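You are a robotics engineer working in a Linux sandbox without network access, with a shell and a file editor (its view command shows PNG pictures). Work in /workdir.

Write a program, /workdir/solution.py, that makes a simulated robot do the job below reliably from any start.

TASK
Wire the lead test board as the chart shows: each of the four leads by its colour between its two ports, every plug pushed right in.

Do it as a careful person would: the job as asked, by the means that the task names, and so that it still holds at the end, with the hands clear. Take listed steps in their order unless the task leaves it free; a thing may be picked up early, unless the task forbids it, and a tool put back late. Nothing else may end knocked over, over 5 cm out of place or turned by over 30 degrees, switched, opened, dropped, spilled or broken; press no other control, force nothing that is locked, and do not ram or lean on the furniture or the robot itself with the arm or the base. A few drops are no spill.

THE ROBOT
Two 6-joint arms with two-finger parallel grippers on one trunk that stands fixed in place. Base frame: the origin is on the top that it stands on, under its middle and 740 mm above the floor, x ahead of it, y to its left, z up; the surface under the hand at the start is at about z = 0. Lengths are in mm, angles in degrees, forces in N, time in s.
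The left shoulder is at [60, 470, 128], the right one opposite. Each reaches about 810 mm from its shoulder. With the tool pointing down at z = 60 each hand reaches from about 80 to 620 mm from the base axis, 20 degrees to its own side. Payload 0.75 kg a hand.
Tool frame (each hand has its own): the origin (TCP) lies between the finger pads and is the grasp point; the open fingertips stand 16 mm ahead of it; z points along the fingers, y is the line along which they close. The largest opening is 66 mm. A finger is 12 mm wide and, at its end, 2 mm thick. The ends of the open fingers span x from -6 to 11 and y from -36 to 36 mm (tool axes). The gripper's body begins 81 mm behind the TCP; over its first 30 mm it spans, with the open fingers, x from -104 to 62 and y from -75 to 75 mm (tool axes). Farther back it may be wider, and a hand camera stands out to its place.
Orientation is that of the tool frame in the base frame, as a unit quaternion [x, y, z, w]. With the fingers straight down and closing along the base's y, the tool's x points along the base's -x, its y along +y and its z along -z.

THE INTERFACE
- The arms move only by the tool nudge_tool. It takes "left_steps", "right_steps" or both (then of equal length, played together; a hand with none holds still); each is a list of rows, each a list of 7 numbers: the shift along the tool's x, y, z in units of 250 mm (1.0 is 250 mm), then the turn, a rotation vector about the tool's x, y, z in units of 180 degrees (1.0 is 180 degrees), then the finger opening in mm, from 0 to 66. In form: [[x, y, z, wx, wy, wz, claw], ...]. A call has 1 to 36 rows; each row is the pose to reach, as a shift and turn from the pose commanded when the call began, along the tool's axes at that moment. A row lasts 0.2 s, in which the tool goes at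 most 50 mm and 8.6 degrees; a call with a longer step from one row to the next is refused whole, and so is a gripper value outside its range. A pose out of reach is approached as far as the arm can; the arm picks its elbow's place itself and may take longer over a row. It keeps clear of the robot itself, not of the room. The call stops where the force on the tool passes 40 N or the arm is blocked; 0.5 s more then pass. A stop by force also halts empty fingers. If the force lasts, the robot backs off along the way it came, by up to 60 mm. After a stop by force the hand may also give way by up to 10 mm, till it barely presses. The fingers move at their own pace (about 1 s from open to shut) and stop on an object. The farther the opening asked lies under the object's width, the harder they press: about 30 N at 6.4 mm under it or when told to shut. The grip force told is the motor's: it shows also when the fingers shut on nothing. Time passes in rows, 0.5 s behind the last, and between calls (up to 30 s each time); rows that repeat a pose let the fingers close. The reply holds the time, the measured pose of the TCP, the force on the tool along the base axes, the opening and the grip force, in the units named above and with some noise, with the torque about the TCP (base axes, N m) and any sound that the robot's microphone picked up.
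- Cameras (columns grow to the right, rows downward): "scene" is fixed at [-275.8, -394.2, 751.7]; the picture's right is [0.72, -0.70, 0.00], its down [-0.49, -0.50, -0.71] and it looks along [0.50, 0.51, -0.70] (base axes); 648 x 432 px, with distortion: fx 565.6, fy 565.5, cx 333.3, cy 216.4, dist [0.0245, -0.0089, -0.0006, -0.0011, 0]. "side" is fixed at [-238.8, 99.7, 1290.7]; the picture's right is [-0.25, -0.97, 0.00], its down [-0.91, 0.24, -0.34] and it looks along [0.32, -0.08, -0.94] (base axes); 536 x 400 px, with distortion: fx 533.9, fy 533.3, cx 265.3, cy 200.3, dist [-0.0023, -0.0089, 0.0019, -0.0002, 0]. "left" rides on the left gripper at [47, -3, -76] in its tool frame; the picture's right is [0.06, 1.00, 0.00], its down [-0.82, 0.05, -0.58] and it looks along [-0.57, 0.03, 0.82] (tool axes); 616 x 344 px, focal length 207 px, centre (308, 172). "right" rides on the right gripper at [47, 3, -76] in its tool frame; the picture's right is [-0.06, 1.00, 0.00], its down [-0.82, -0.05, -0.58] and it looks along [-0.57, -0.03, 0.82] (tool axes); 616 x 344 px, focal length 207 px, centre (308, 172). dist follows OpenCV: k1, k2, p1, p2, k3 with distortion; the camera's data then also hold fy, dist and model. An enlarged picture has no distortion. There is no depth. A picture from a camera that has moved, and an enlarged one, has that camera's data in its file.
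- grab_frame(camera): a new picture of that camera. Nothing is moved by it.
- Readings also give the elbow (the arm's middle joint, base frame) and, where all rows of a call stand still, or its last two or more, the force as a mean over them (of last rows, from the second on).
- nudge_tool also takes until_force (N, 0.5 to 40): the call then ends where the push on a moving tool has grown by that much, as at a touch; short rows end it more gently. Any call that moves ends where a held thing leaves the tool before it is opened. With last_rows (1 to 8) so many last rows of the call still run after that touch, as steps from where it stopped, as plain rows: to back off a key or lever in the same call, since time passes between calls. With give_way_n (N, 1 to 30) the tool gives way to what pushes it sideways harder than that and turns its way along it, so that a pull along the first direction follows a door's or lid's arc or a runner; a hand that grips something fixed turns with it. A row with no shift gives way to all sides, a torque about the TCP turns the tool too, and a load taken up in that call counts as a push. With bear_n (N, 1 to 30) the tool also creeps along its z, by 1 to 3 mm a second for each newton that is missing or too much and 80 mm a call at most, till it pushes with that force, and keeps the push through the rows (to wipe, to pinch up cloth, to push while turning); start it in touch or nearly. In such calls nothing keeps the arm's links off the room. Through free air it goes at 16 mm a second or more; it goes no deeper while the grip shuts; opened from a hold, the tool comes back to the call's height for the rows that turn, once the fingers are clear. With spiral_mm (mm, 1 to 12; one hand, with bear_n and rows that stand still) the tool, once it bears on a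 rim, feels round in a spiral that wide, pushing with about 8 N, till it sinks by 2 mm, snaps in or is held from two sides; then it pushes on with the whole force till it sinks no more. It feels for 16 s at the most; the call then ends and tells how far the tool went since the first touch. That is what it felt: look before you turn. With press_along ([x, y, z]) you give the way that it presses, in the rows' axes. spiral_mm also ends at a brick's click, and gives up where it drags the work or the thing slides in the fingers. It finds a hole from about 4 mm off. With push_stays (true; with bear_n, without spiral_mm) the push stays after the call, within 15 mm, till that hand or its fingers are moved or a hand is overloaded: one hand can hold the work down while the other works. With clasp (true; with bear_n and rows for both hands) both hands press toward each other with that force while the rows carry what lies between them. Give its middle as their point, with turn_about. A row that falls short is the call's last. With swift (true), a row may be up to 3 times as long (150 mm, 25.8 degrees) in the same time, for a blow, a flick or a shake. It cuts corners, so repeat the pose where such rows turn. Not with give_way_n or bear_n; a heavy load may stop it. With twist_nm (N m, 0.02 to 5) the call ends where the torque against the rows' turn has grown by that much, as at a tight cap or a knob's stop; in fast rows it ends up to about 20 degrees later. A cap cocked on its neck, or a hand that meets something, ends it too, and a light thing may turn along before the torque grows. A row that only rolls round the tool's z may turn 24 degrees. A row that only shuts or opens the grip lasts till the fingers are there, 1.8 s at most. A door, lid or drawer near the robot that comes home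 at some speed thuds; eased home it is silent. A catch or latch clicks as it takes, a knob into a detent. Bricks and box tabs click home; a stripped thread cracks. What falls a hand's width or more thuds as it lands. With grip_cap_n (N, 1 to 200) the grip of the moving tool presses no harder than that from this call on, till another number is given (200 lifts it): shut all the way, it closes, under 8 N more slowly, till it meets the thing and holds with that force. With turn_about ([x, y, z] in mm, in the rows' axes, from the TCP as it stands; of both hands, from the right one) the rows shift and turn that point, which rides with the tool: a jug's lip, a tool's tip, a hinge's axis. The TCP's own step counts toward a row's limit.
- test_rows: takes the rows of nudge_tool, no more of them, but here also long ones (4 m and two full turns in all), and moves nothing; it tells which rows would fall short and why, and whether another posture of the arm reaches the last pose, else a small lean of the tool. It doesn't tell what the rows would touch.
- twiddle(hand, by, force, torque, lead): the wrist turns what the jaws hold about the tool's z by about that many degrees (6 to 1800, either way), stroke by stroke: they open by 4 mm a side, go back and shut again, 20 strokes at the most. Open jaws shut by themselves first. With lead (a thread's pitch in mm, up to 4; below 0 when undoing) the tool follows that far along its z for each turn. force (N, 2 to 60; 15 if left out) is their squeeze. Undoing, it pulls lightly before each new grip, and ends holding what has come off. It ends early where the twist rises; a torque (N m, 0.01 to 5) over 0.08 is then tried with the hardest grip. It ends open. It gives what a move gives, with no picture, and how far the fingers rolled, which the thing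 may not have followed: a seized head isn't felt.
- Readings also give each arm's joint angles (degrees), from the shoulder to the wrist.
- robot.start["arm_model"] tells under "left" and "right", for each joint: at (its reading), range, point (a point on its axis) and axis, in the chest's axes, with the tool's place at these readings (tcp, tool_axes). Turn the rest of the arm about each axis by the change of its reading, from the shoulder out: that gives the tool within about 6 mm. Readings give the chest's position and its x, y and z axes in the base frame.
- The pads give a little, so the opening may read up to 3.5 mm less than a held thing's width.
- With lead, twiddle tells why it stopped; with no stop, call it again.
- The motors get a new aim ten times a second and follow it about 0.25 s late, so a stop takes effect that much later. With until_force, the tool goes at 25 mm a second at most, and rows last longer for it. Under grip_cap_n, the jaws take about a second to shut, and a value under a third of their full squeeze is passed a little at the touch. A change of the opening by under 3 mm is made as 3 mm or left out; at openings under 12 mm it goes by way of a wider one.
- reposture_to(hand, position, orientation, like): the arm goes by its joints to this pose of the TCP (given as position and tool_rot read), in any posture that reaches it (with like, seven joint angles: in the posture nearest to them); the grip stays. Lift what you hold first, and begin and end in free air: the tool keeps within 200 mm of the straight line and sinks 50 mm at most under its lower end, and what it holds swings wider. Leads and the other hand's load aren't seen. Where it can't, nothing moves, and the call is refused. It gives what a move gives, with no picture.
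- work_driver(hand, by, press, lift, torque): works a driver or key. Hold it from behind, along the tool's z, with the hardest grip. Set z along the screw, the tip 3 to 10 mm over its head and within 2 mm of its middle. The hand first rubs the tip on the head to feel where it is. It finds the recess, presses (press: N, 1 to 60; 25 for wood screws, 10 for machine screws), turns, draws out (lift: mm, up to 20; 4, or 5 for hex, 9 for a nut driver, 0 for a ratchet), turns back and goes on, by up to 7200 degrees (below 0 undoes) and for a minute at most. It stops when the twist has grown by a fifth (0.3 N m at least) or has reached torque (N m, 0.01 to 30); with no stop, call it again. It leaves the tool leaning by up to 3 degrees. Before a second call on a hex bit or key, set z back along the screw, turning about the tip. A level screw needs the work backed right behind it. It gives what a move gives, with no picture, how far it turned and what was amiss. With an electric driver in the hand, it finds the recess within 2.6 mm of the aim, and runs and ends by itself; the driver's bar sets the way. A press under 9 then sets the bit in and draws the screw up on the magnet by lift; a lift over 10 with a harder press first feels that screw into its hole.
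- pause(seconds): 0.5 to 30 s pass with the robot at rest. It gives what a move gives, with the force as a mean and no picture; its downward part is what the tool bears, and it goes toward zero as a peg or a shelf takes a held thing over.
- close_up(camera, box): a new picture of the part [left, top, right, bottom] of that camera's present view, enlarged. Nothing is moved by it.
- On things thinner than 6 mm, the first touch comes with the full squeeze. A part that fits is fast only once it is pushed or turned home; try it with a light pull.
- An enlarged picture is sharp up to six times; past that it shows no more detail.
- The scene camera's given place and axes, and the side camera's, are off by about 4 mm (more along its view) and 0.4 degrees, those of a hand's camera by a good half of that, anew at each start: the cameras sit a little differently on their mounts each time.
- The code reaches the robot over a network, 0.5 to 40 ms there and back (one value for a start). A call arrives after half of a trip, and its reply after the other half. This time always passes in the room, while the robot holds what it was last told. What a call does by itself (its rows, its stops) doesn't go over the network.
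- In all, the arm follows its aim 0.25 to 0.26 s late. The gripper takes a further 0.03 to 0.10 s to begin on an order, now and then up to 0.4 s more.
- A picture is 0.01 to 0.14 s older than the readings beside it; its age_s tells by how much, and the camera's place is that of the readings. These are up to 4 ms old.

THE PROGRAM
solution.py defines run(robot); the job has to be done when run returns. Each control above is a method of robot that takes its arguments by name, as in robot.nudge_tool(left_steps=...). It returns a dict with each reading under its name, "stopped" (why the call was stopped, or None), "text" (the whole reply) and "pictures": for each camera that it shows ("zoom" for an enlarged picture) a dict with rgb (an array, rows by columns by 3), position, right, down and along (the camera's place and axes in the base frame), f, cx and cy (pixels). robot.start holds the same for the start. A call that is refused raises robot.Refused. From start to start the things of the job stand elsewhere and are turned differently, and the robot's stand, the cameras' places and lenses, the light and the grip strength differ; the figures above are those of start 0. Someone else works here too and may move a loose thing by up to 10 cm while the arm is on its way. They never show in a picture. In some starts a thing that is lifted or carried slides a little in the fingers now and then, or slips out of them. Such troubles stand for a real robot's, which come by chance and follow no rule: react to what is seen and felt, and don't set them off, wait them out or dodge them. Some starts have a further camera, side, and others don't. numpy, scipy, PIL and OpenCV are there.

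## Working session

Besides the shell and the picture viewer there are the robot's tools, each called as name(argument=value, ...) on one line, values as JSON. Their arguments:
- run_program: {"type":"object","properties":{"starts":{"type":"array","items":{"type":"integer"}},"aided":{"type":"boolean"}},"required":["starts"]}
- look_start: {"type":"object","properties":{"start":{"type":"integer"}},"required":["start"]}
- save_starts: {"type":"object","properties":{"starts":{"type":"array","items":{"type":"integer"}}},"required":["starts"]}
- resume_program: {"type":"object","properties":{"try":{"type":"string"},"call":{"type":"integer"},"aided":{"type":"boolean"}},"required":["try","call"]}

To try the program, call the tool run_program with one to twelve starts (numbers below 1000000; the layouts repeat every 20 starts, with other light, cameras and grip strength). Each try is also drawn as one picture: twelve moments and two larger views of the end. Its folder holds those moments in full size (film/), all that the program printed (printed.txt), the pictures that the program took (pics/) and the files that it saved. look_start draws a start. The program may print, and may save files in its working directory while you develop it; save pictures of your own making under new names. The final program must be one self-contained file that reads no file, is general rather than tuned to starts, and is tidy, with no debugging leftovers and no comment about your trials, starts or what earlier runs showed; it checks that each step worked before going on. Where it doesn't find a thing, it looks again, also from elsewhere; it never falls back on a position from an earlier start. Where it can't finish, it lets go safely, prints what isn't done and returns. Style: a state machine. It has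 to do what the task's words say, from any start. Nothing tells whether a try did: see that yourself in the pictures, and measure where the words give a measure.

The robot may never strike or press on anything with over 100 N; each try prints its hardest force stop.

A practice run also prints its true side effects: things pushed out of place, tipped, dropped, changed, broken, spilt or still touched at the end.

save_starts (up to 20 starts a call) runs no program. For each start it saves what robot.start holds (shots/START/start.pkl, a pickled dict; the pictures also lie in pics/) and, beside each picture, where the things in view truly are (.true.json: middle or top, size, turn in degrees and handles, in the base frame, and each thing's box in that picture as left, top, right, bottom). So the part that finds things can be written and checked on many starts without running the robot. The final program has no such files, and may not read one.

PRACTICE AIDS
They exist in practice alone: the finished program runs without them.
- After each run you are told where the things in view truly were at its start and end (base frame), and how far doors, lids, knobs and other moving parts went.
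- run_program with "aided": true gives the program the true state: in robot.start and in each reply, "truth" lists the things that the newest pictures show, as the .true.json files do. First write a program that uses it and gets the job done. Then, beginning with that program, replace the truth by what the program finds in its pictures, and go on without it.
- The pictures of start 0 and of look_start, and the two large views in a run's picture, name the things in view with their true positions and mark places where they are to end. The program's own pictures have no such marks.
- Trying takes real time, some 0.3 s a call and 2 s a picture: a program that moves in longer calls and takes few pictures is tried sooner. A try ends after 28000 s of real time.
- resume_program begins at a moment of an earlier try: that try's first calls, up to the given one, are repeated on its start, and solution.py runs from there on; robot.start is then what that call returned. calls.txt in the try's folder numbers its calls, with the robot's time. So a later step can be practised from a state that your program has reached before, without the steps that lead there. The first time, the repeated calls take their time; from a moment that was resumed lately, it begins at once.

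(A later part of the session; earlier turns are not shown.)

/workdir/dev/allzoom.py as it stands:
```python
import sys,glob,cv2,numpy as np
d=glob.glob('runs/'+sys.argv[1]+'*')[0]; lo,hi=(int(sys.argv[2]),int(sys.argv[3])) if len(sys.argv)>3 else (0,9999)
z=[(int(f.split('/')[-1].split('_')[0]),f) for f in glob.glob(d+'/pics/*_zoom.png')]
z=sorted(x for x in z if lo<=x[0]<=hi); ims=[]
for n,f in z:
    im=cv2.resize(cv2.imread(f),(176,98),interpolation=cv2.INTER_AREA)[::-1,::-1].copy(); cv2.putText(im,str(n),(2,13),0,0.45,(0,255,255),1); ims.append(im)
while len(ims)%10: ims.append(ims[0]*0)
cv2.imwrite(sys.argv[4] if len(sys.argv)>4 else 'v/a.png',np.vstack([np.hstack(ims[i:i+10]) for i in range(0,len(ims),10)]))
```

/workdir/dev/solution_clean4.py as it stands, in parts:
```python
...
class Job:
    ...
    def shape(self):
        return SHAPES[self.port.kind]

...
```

View /workdir/v/a.png

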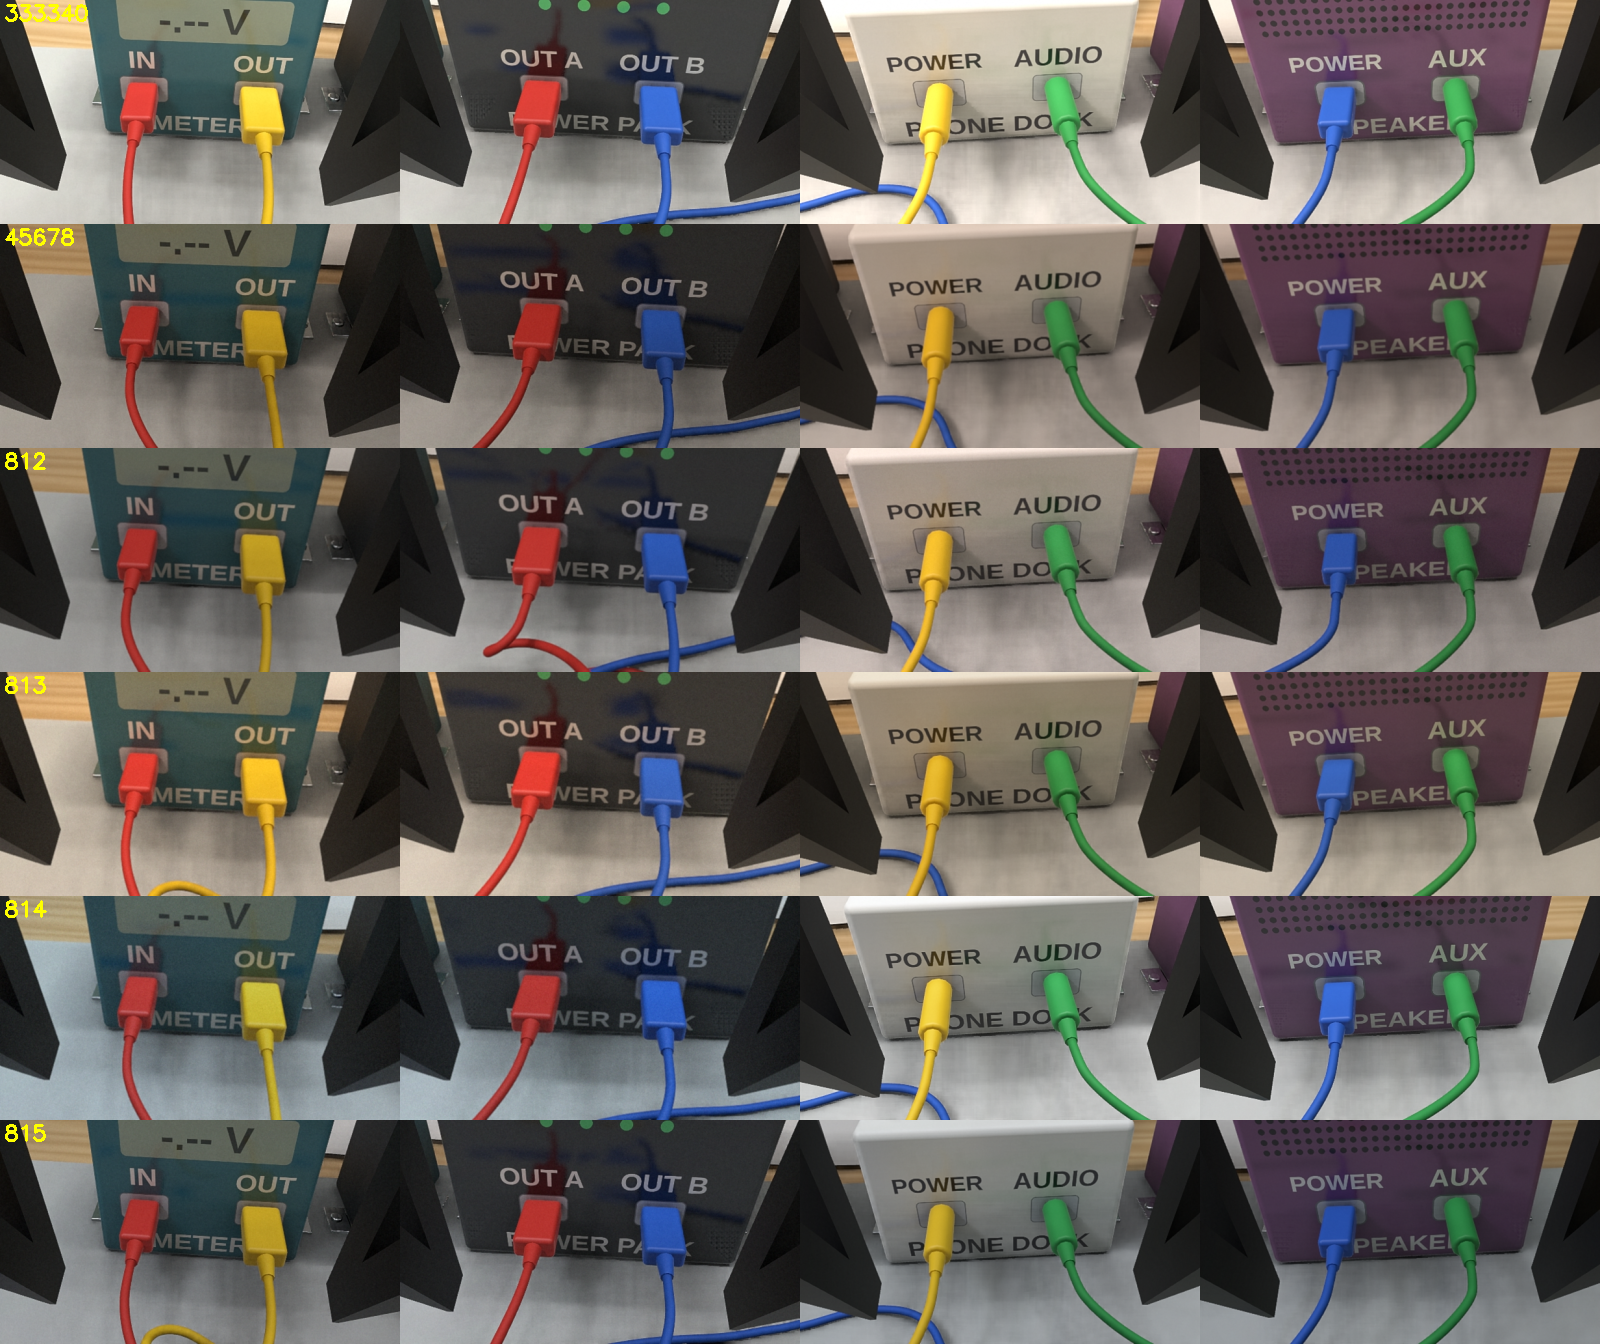

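View /workdir/v/b.png

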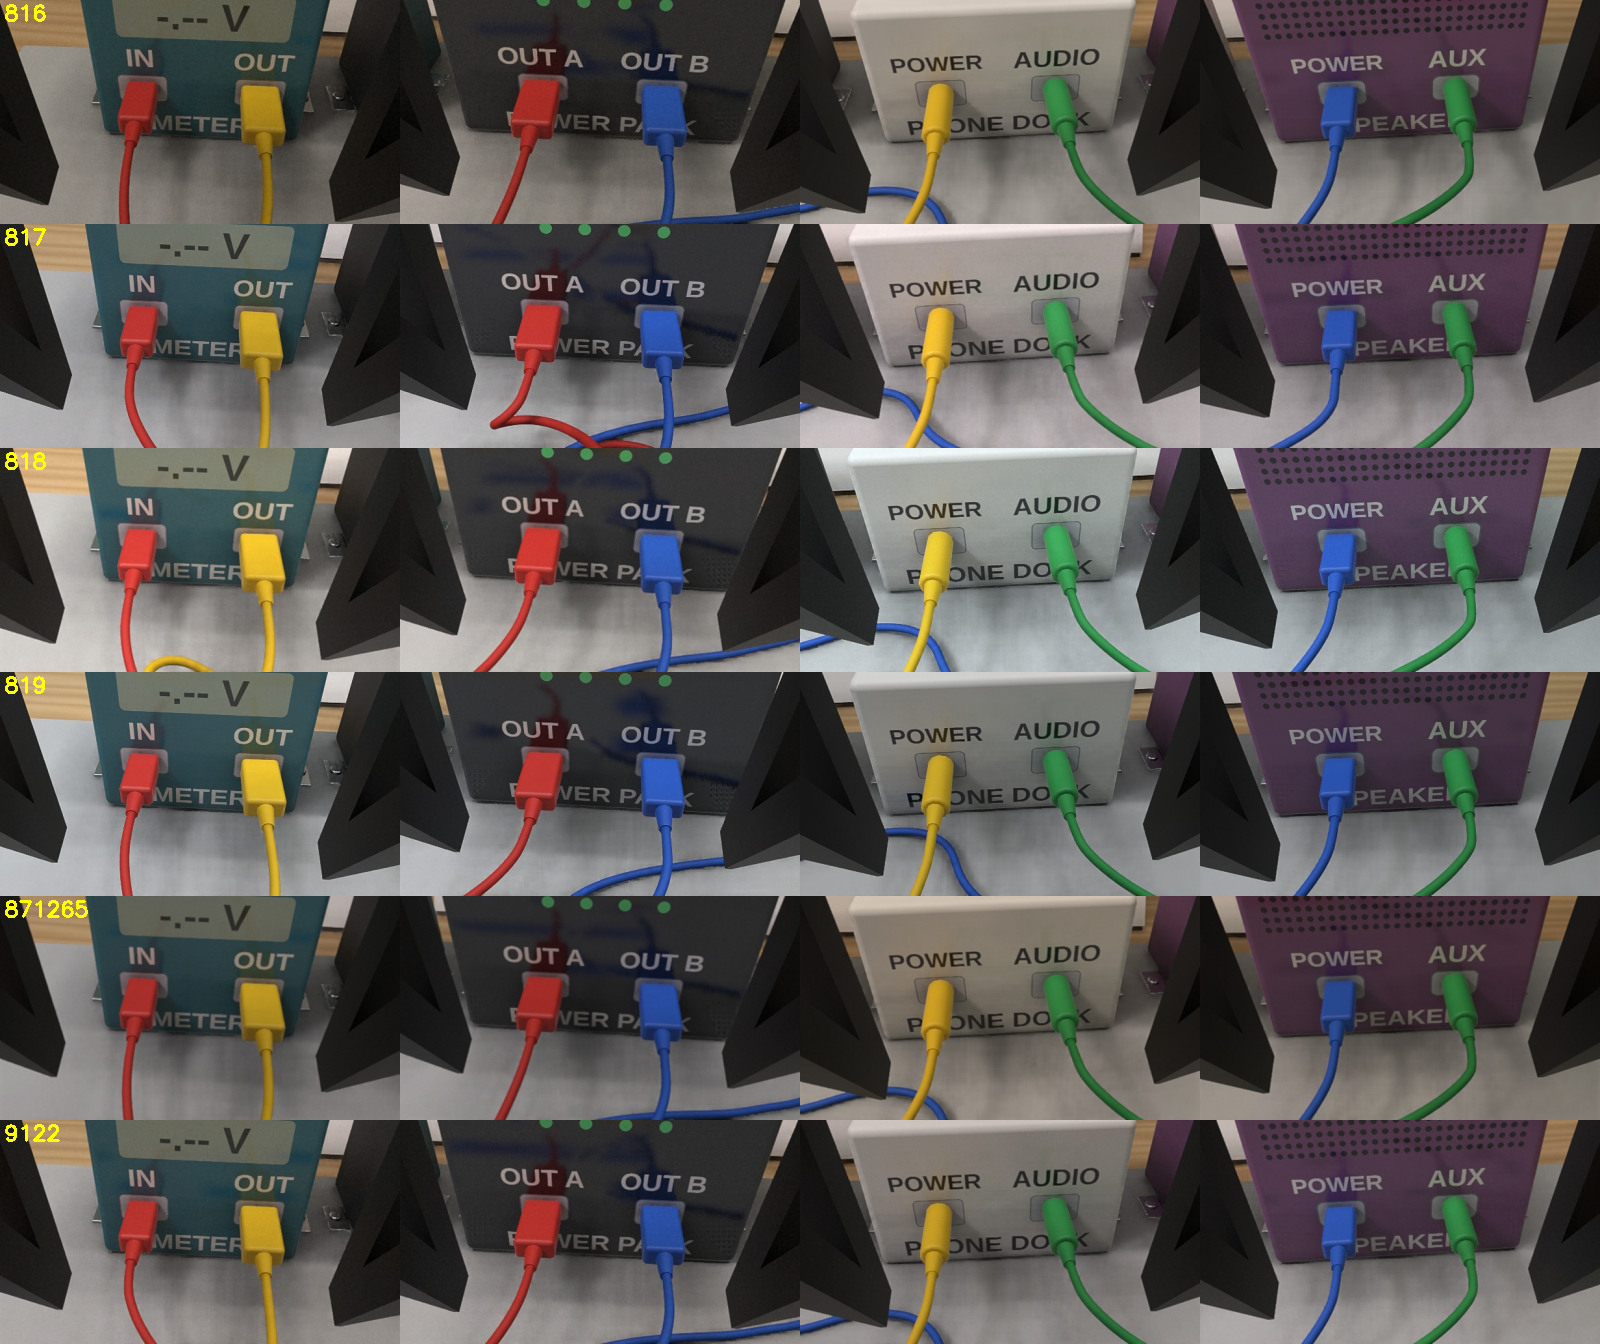

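View /workdir/v/c.png

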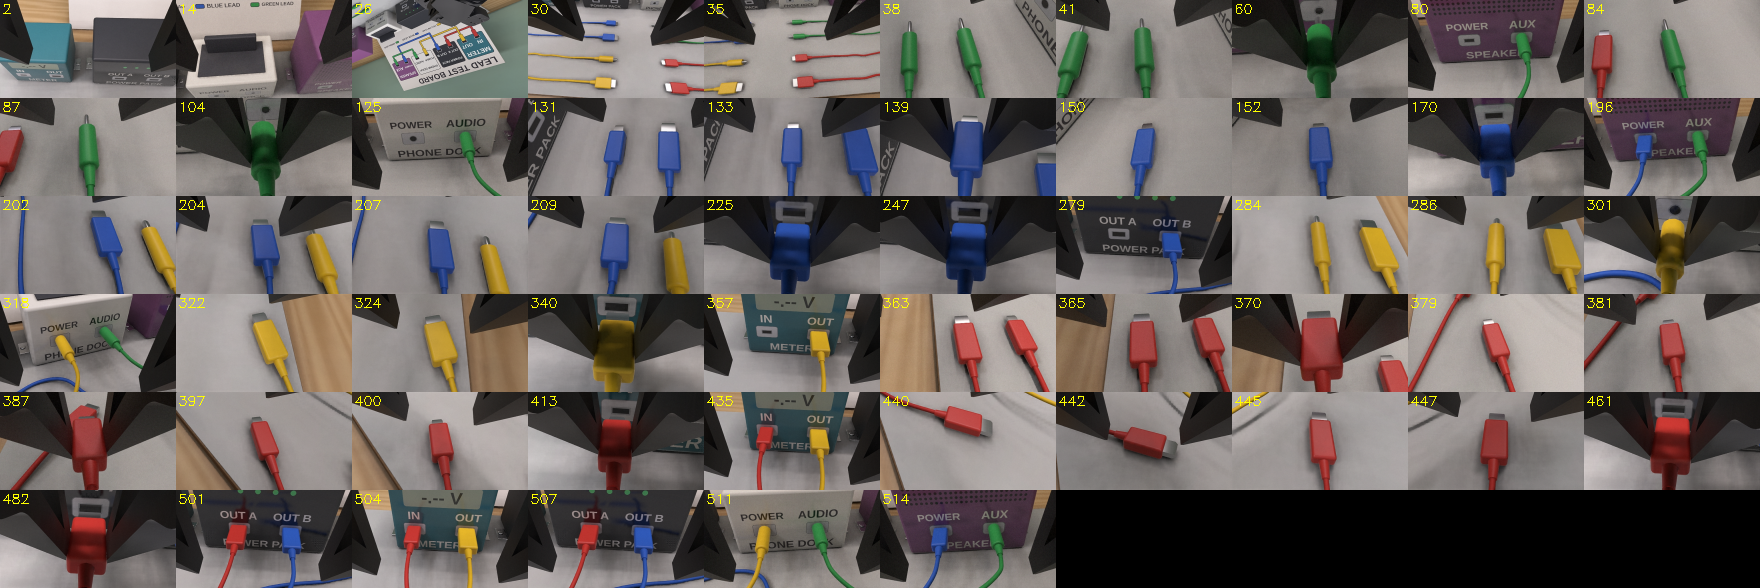

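```bash
cd /workdir; python dev/allzoom.py 039_start819 0 9999 v/c1.png; python dev/allzoom.py 039_start818 0 9999 v/c2.png; python dev/allzoom.py 039_start871265 0 9999 v/c3.png; python dev/allzoom.py 039_start45678 0 9999 v/c4.png; python dev/allzoom.py 038_start803 0 9999 v/c5.png; python dev/allzoom.py 038_start807 0 9999 v/c6.png
python - <<'EOF'
import cv2,numpy as np
def st(ns,out):
    ims=[]
    for n,t in ns:
        im=cv2.imread(f'v/c{n}.png'); bar=np.zeros((22,im.shape[1],3),np.uint8); cv2.putText(bar,t,(4,17),0,0.6,(255,255,255),2); ims+= [bar,im]
    cv2.imwrite(out,np.vstack(ims))
st([(1,'819'),(2,'818')],'v/a.png'); st([(3,'871265'),(4,'45678')],'v/b.png'); st([(5,'803'),(6,'807')],'v/c.png')
EOF
for d in runs/038_* runs/039_*; do echo -n "${d##*start}:$(ls $d/pics/*_zoom.png | wc -l) "; done; echo; cat runs/038_*/printed.txt runs/039_*/printed.txt | sort | uniq -c
```

```text
800:60 801:52 802:58 803:51 804:56 805:59 806:52 807:56 808:55 809:55 810:56 811:56 333340:54 45678:56 812:55 813:54 814:53 815:53 816:56 817:54 818:59 819:62 871265:57 9122:58 
     24 All eight plugs are in as the chart shows.
```

View /workdir/v/a.png

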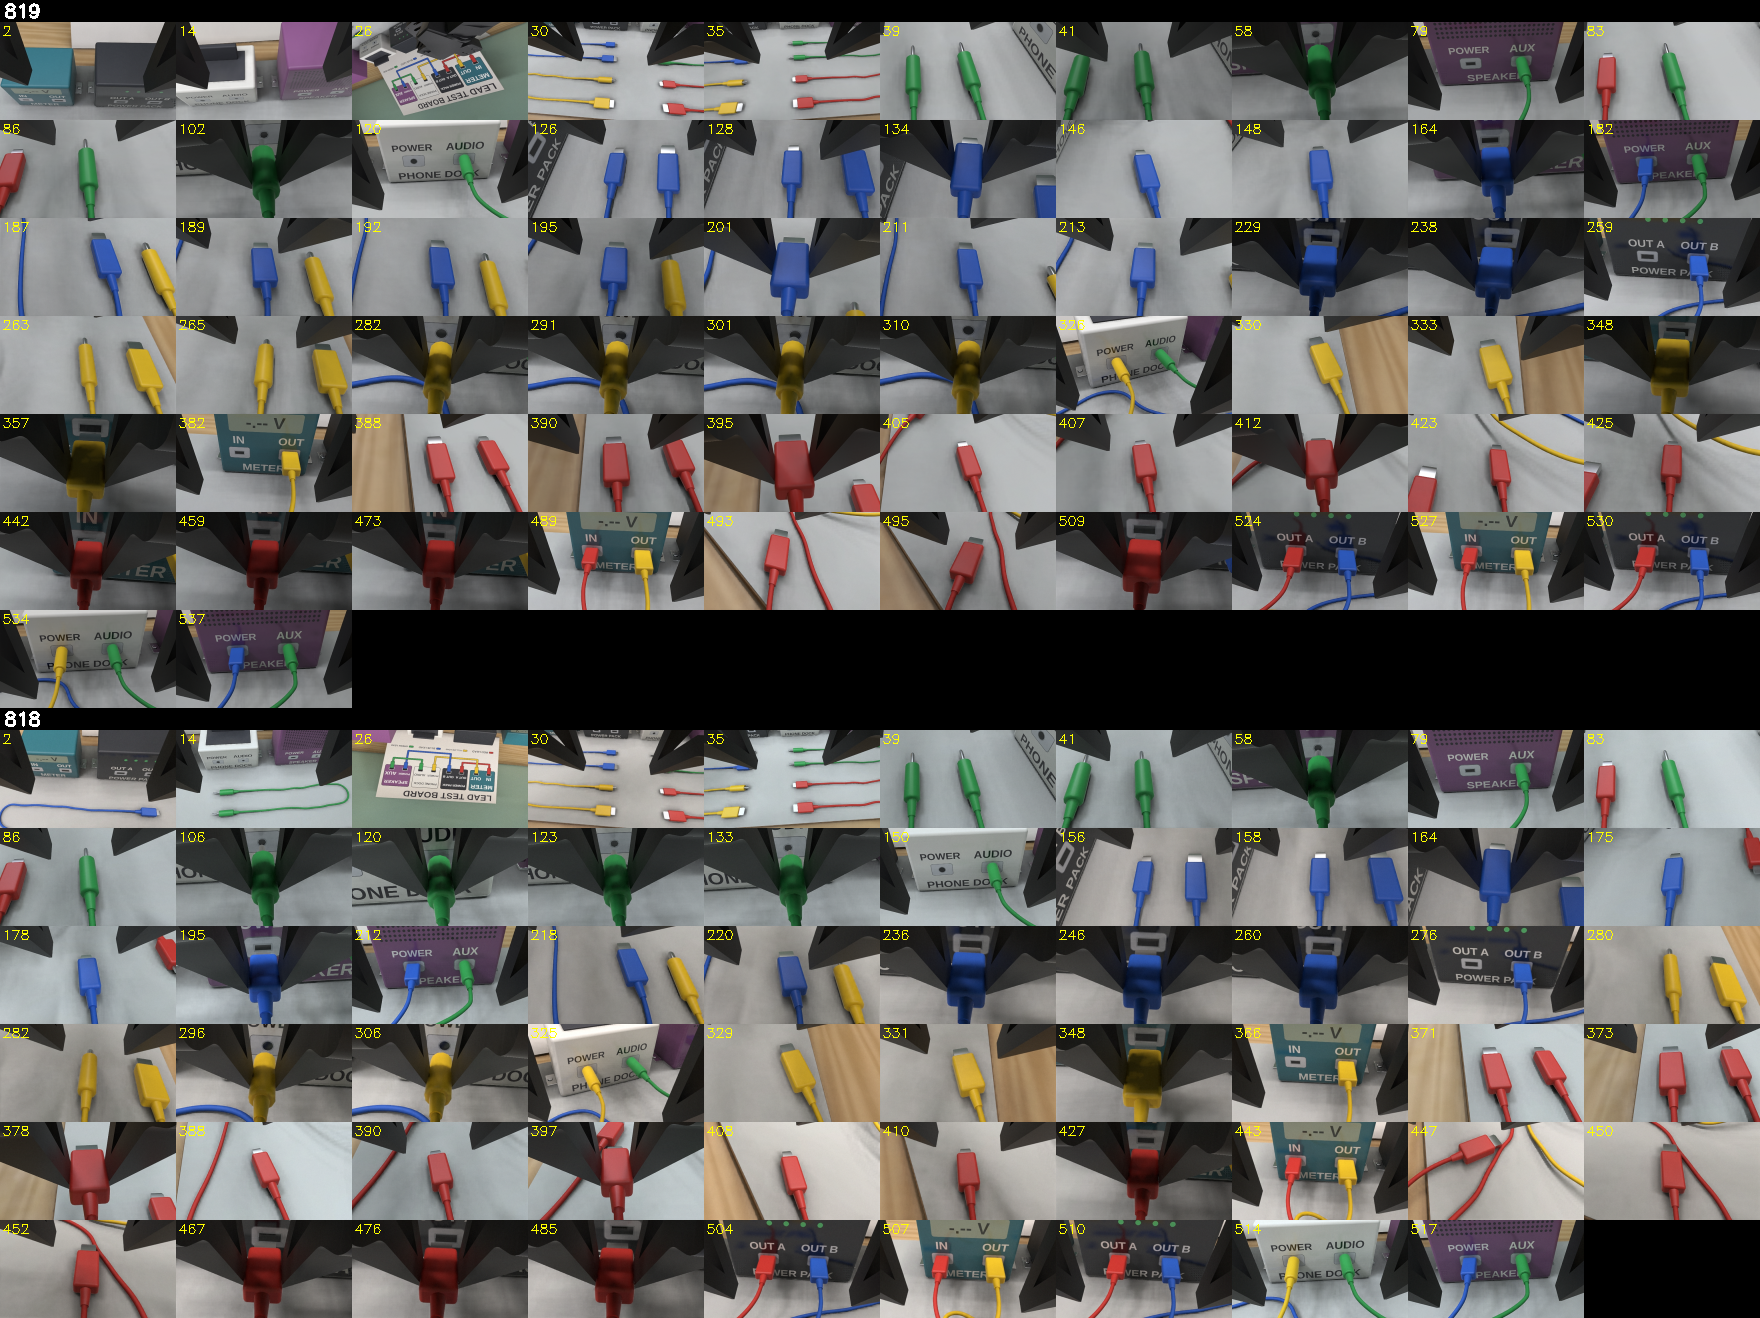

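View /workdir/v/b.png

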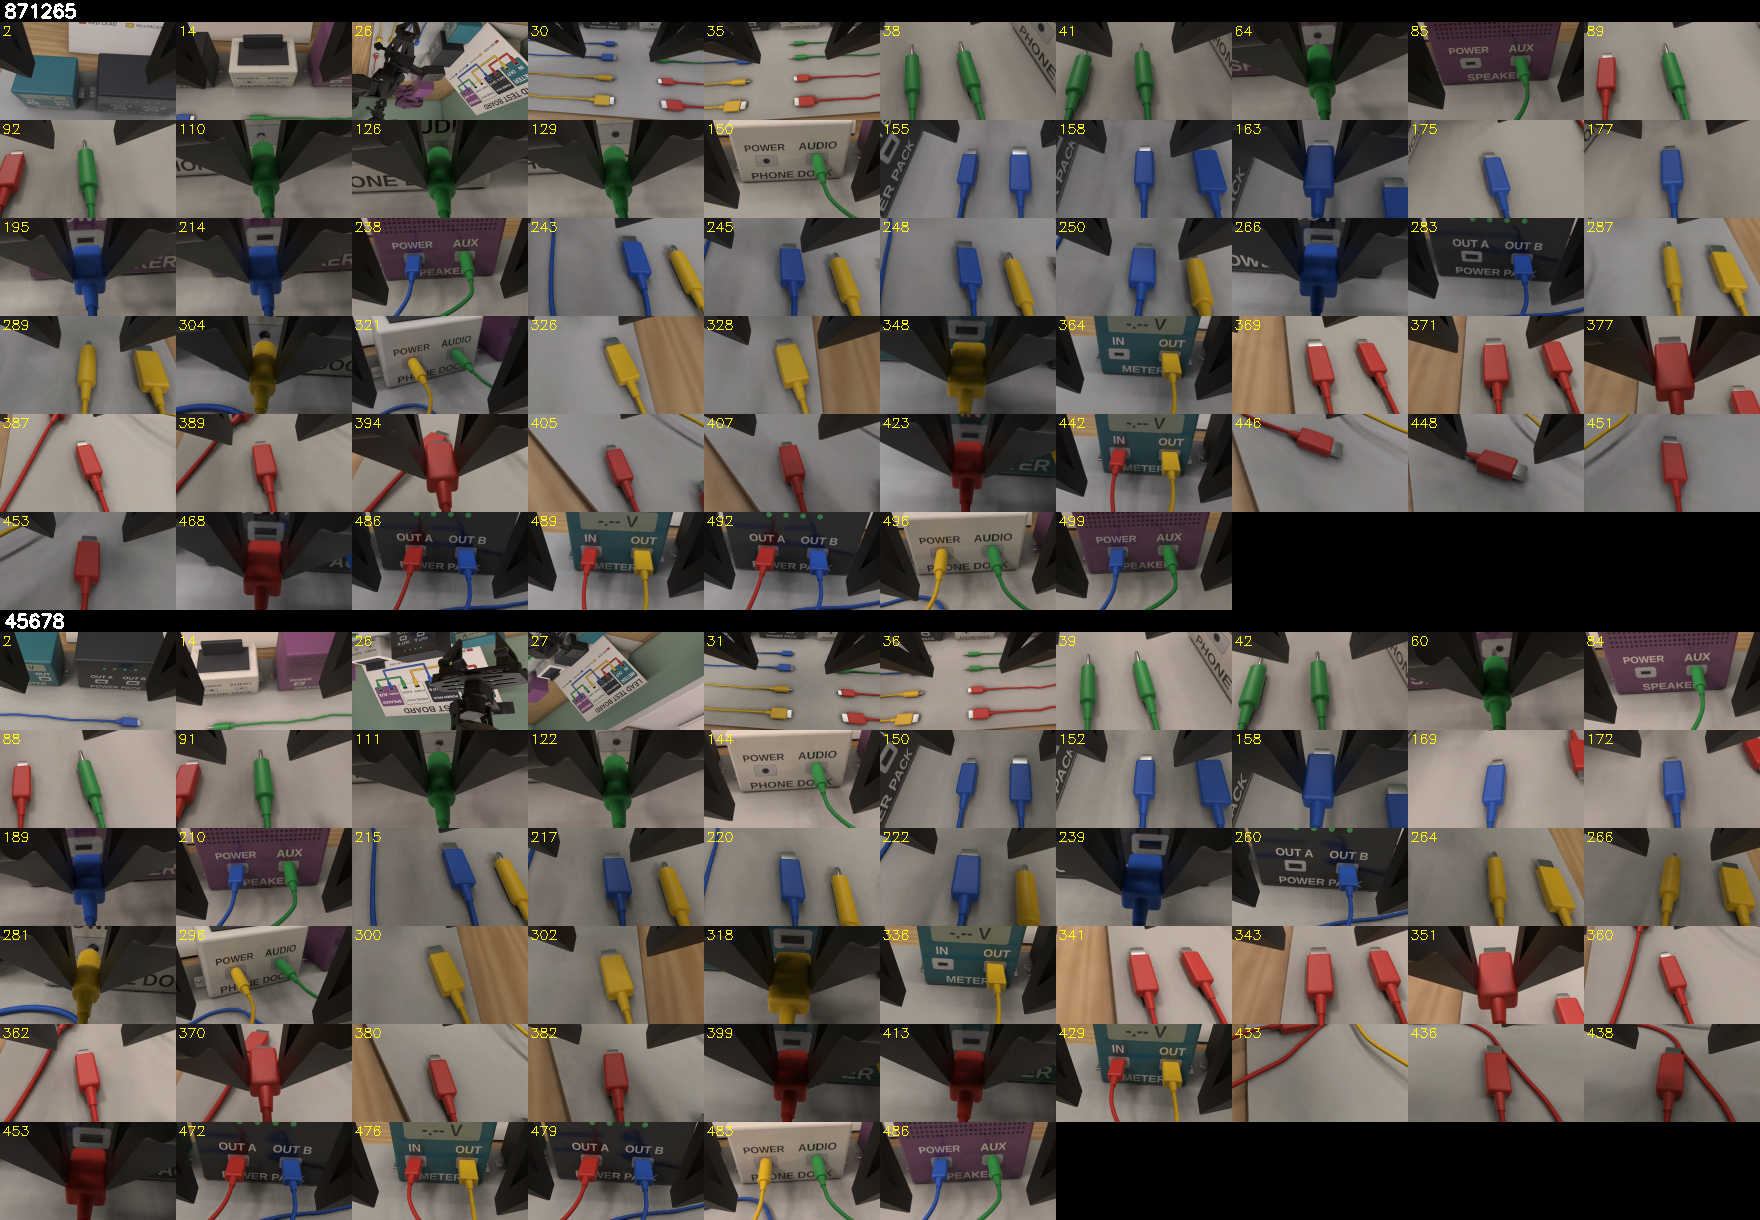

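View /workdir/v/c.png

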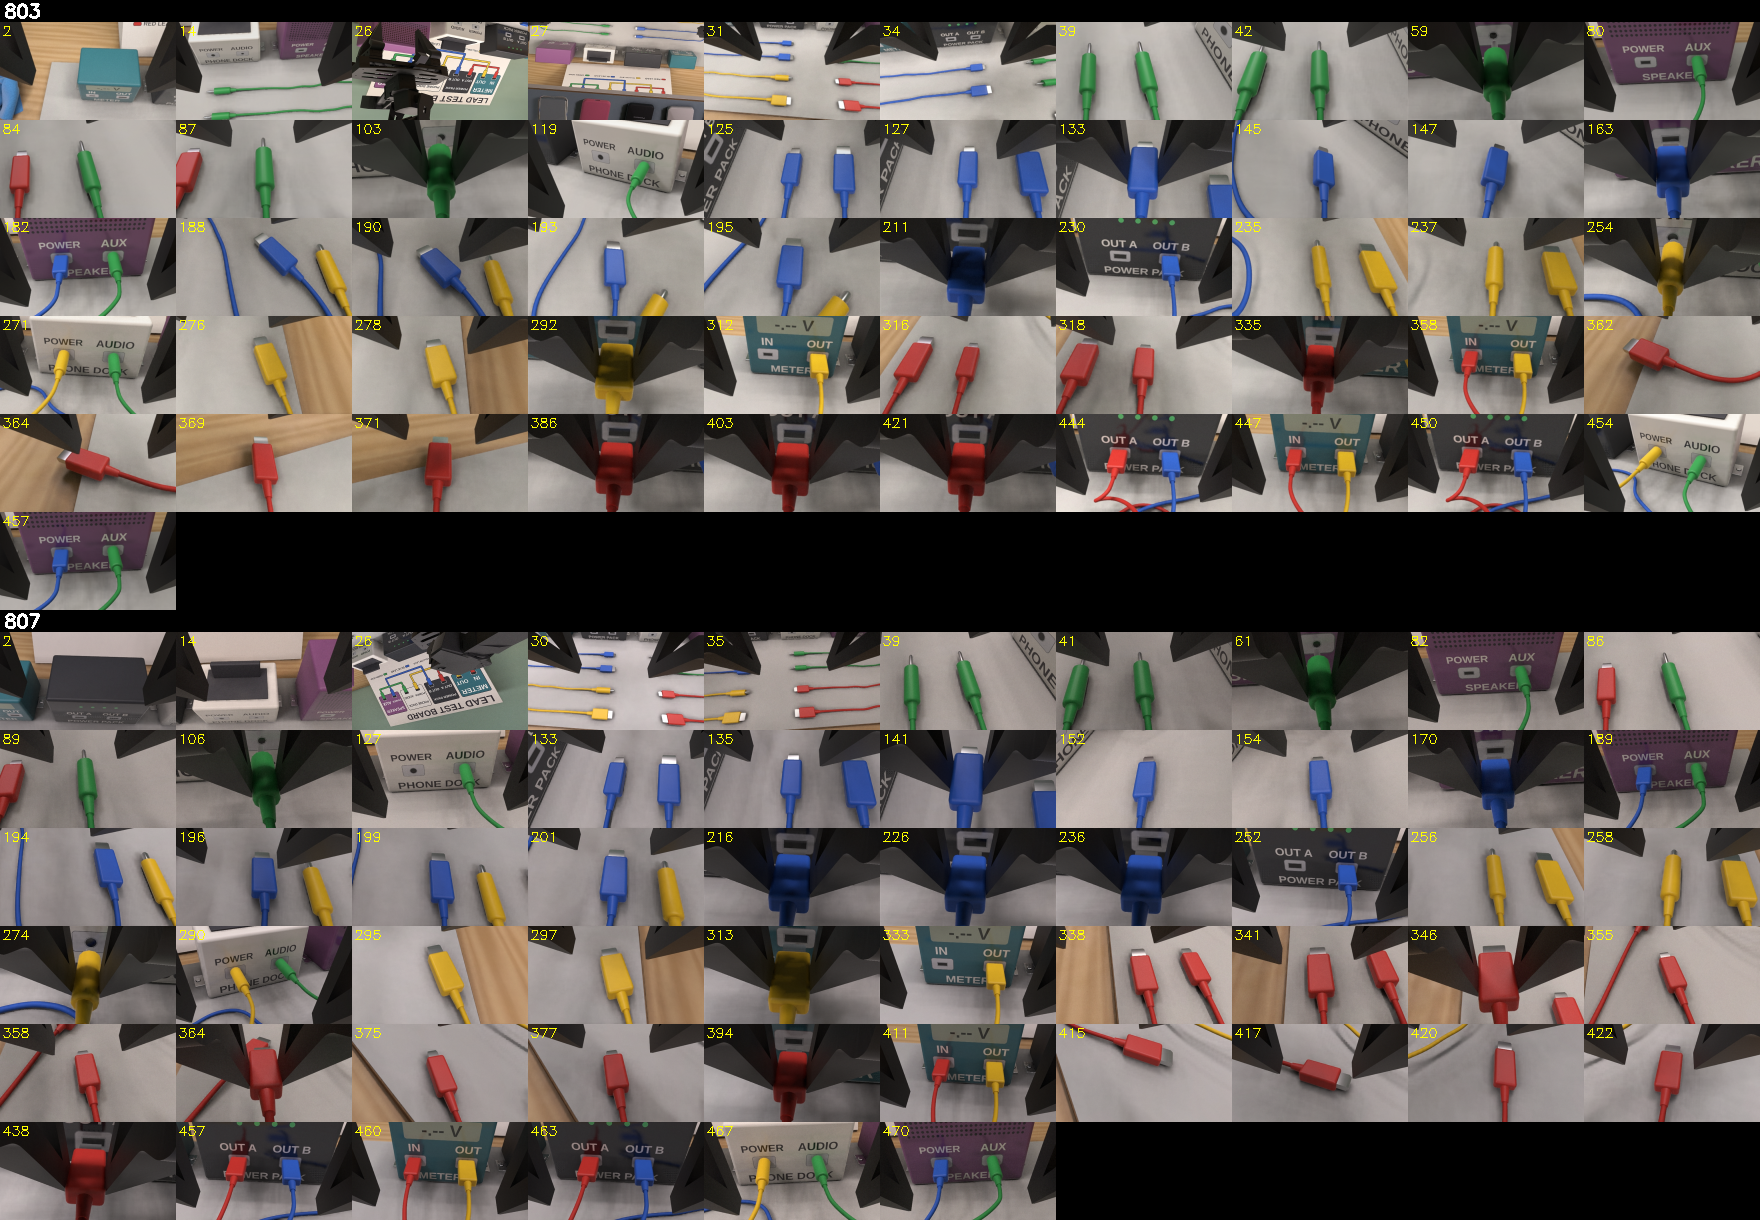

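```bash
cd /workdir; python - <<'EOF'
import cv2,numpy as np,glob
seen={'810','819','818','871265','45678','803','807'}
ds=[d for d in sorted(glob.glob('runs/038_*')+glob.glob('runs/039_*')) if d.split('start')[-1] not in seen]
def sheet(d):
    z=sorted((int(f.split('/')[-1].split('_')[0]),f) for f in glob.glob(d+'/pics/*_zoom.png'))
    z=[x for x in z if x[0]>36][:-4]
    ims=[cv2.resize(cv2.imread(f)[:,110:-110],(92,80),interpolation=cv2.INTER_AREA)[::-1,::-1].copy() for n,f in z]
    lab=np.zeros_like(ims[0]); cv2.putText(lab,d.split('start')[-1],(2,45),0,0.7,(255,255,255),2); ims=[lab]+ims
    while len(ims)%18: ims.append(ims[0]*0)
    return np.vstack([np.hstack(ims[i:i+18]) for i in range(0,len(ims),18)])
for out,part in zip('abc',(ds[:6],ds[6:12],ds[12:])):
    cv2.imwrite(f'v/{out}.png',np.vstack([sheet(d) for d in part]))
EOF
```

```text
(no output)
```

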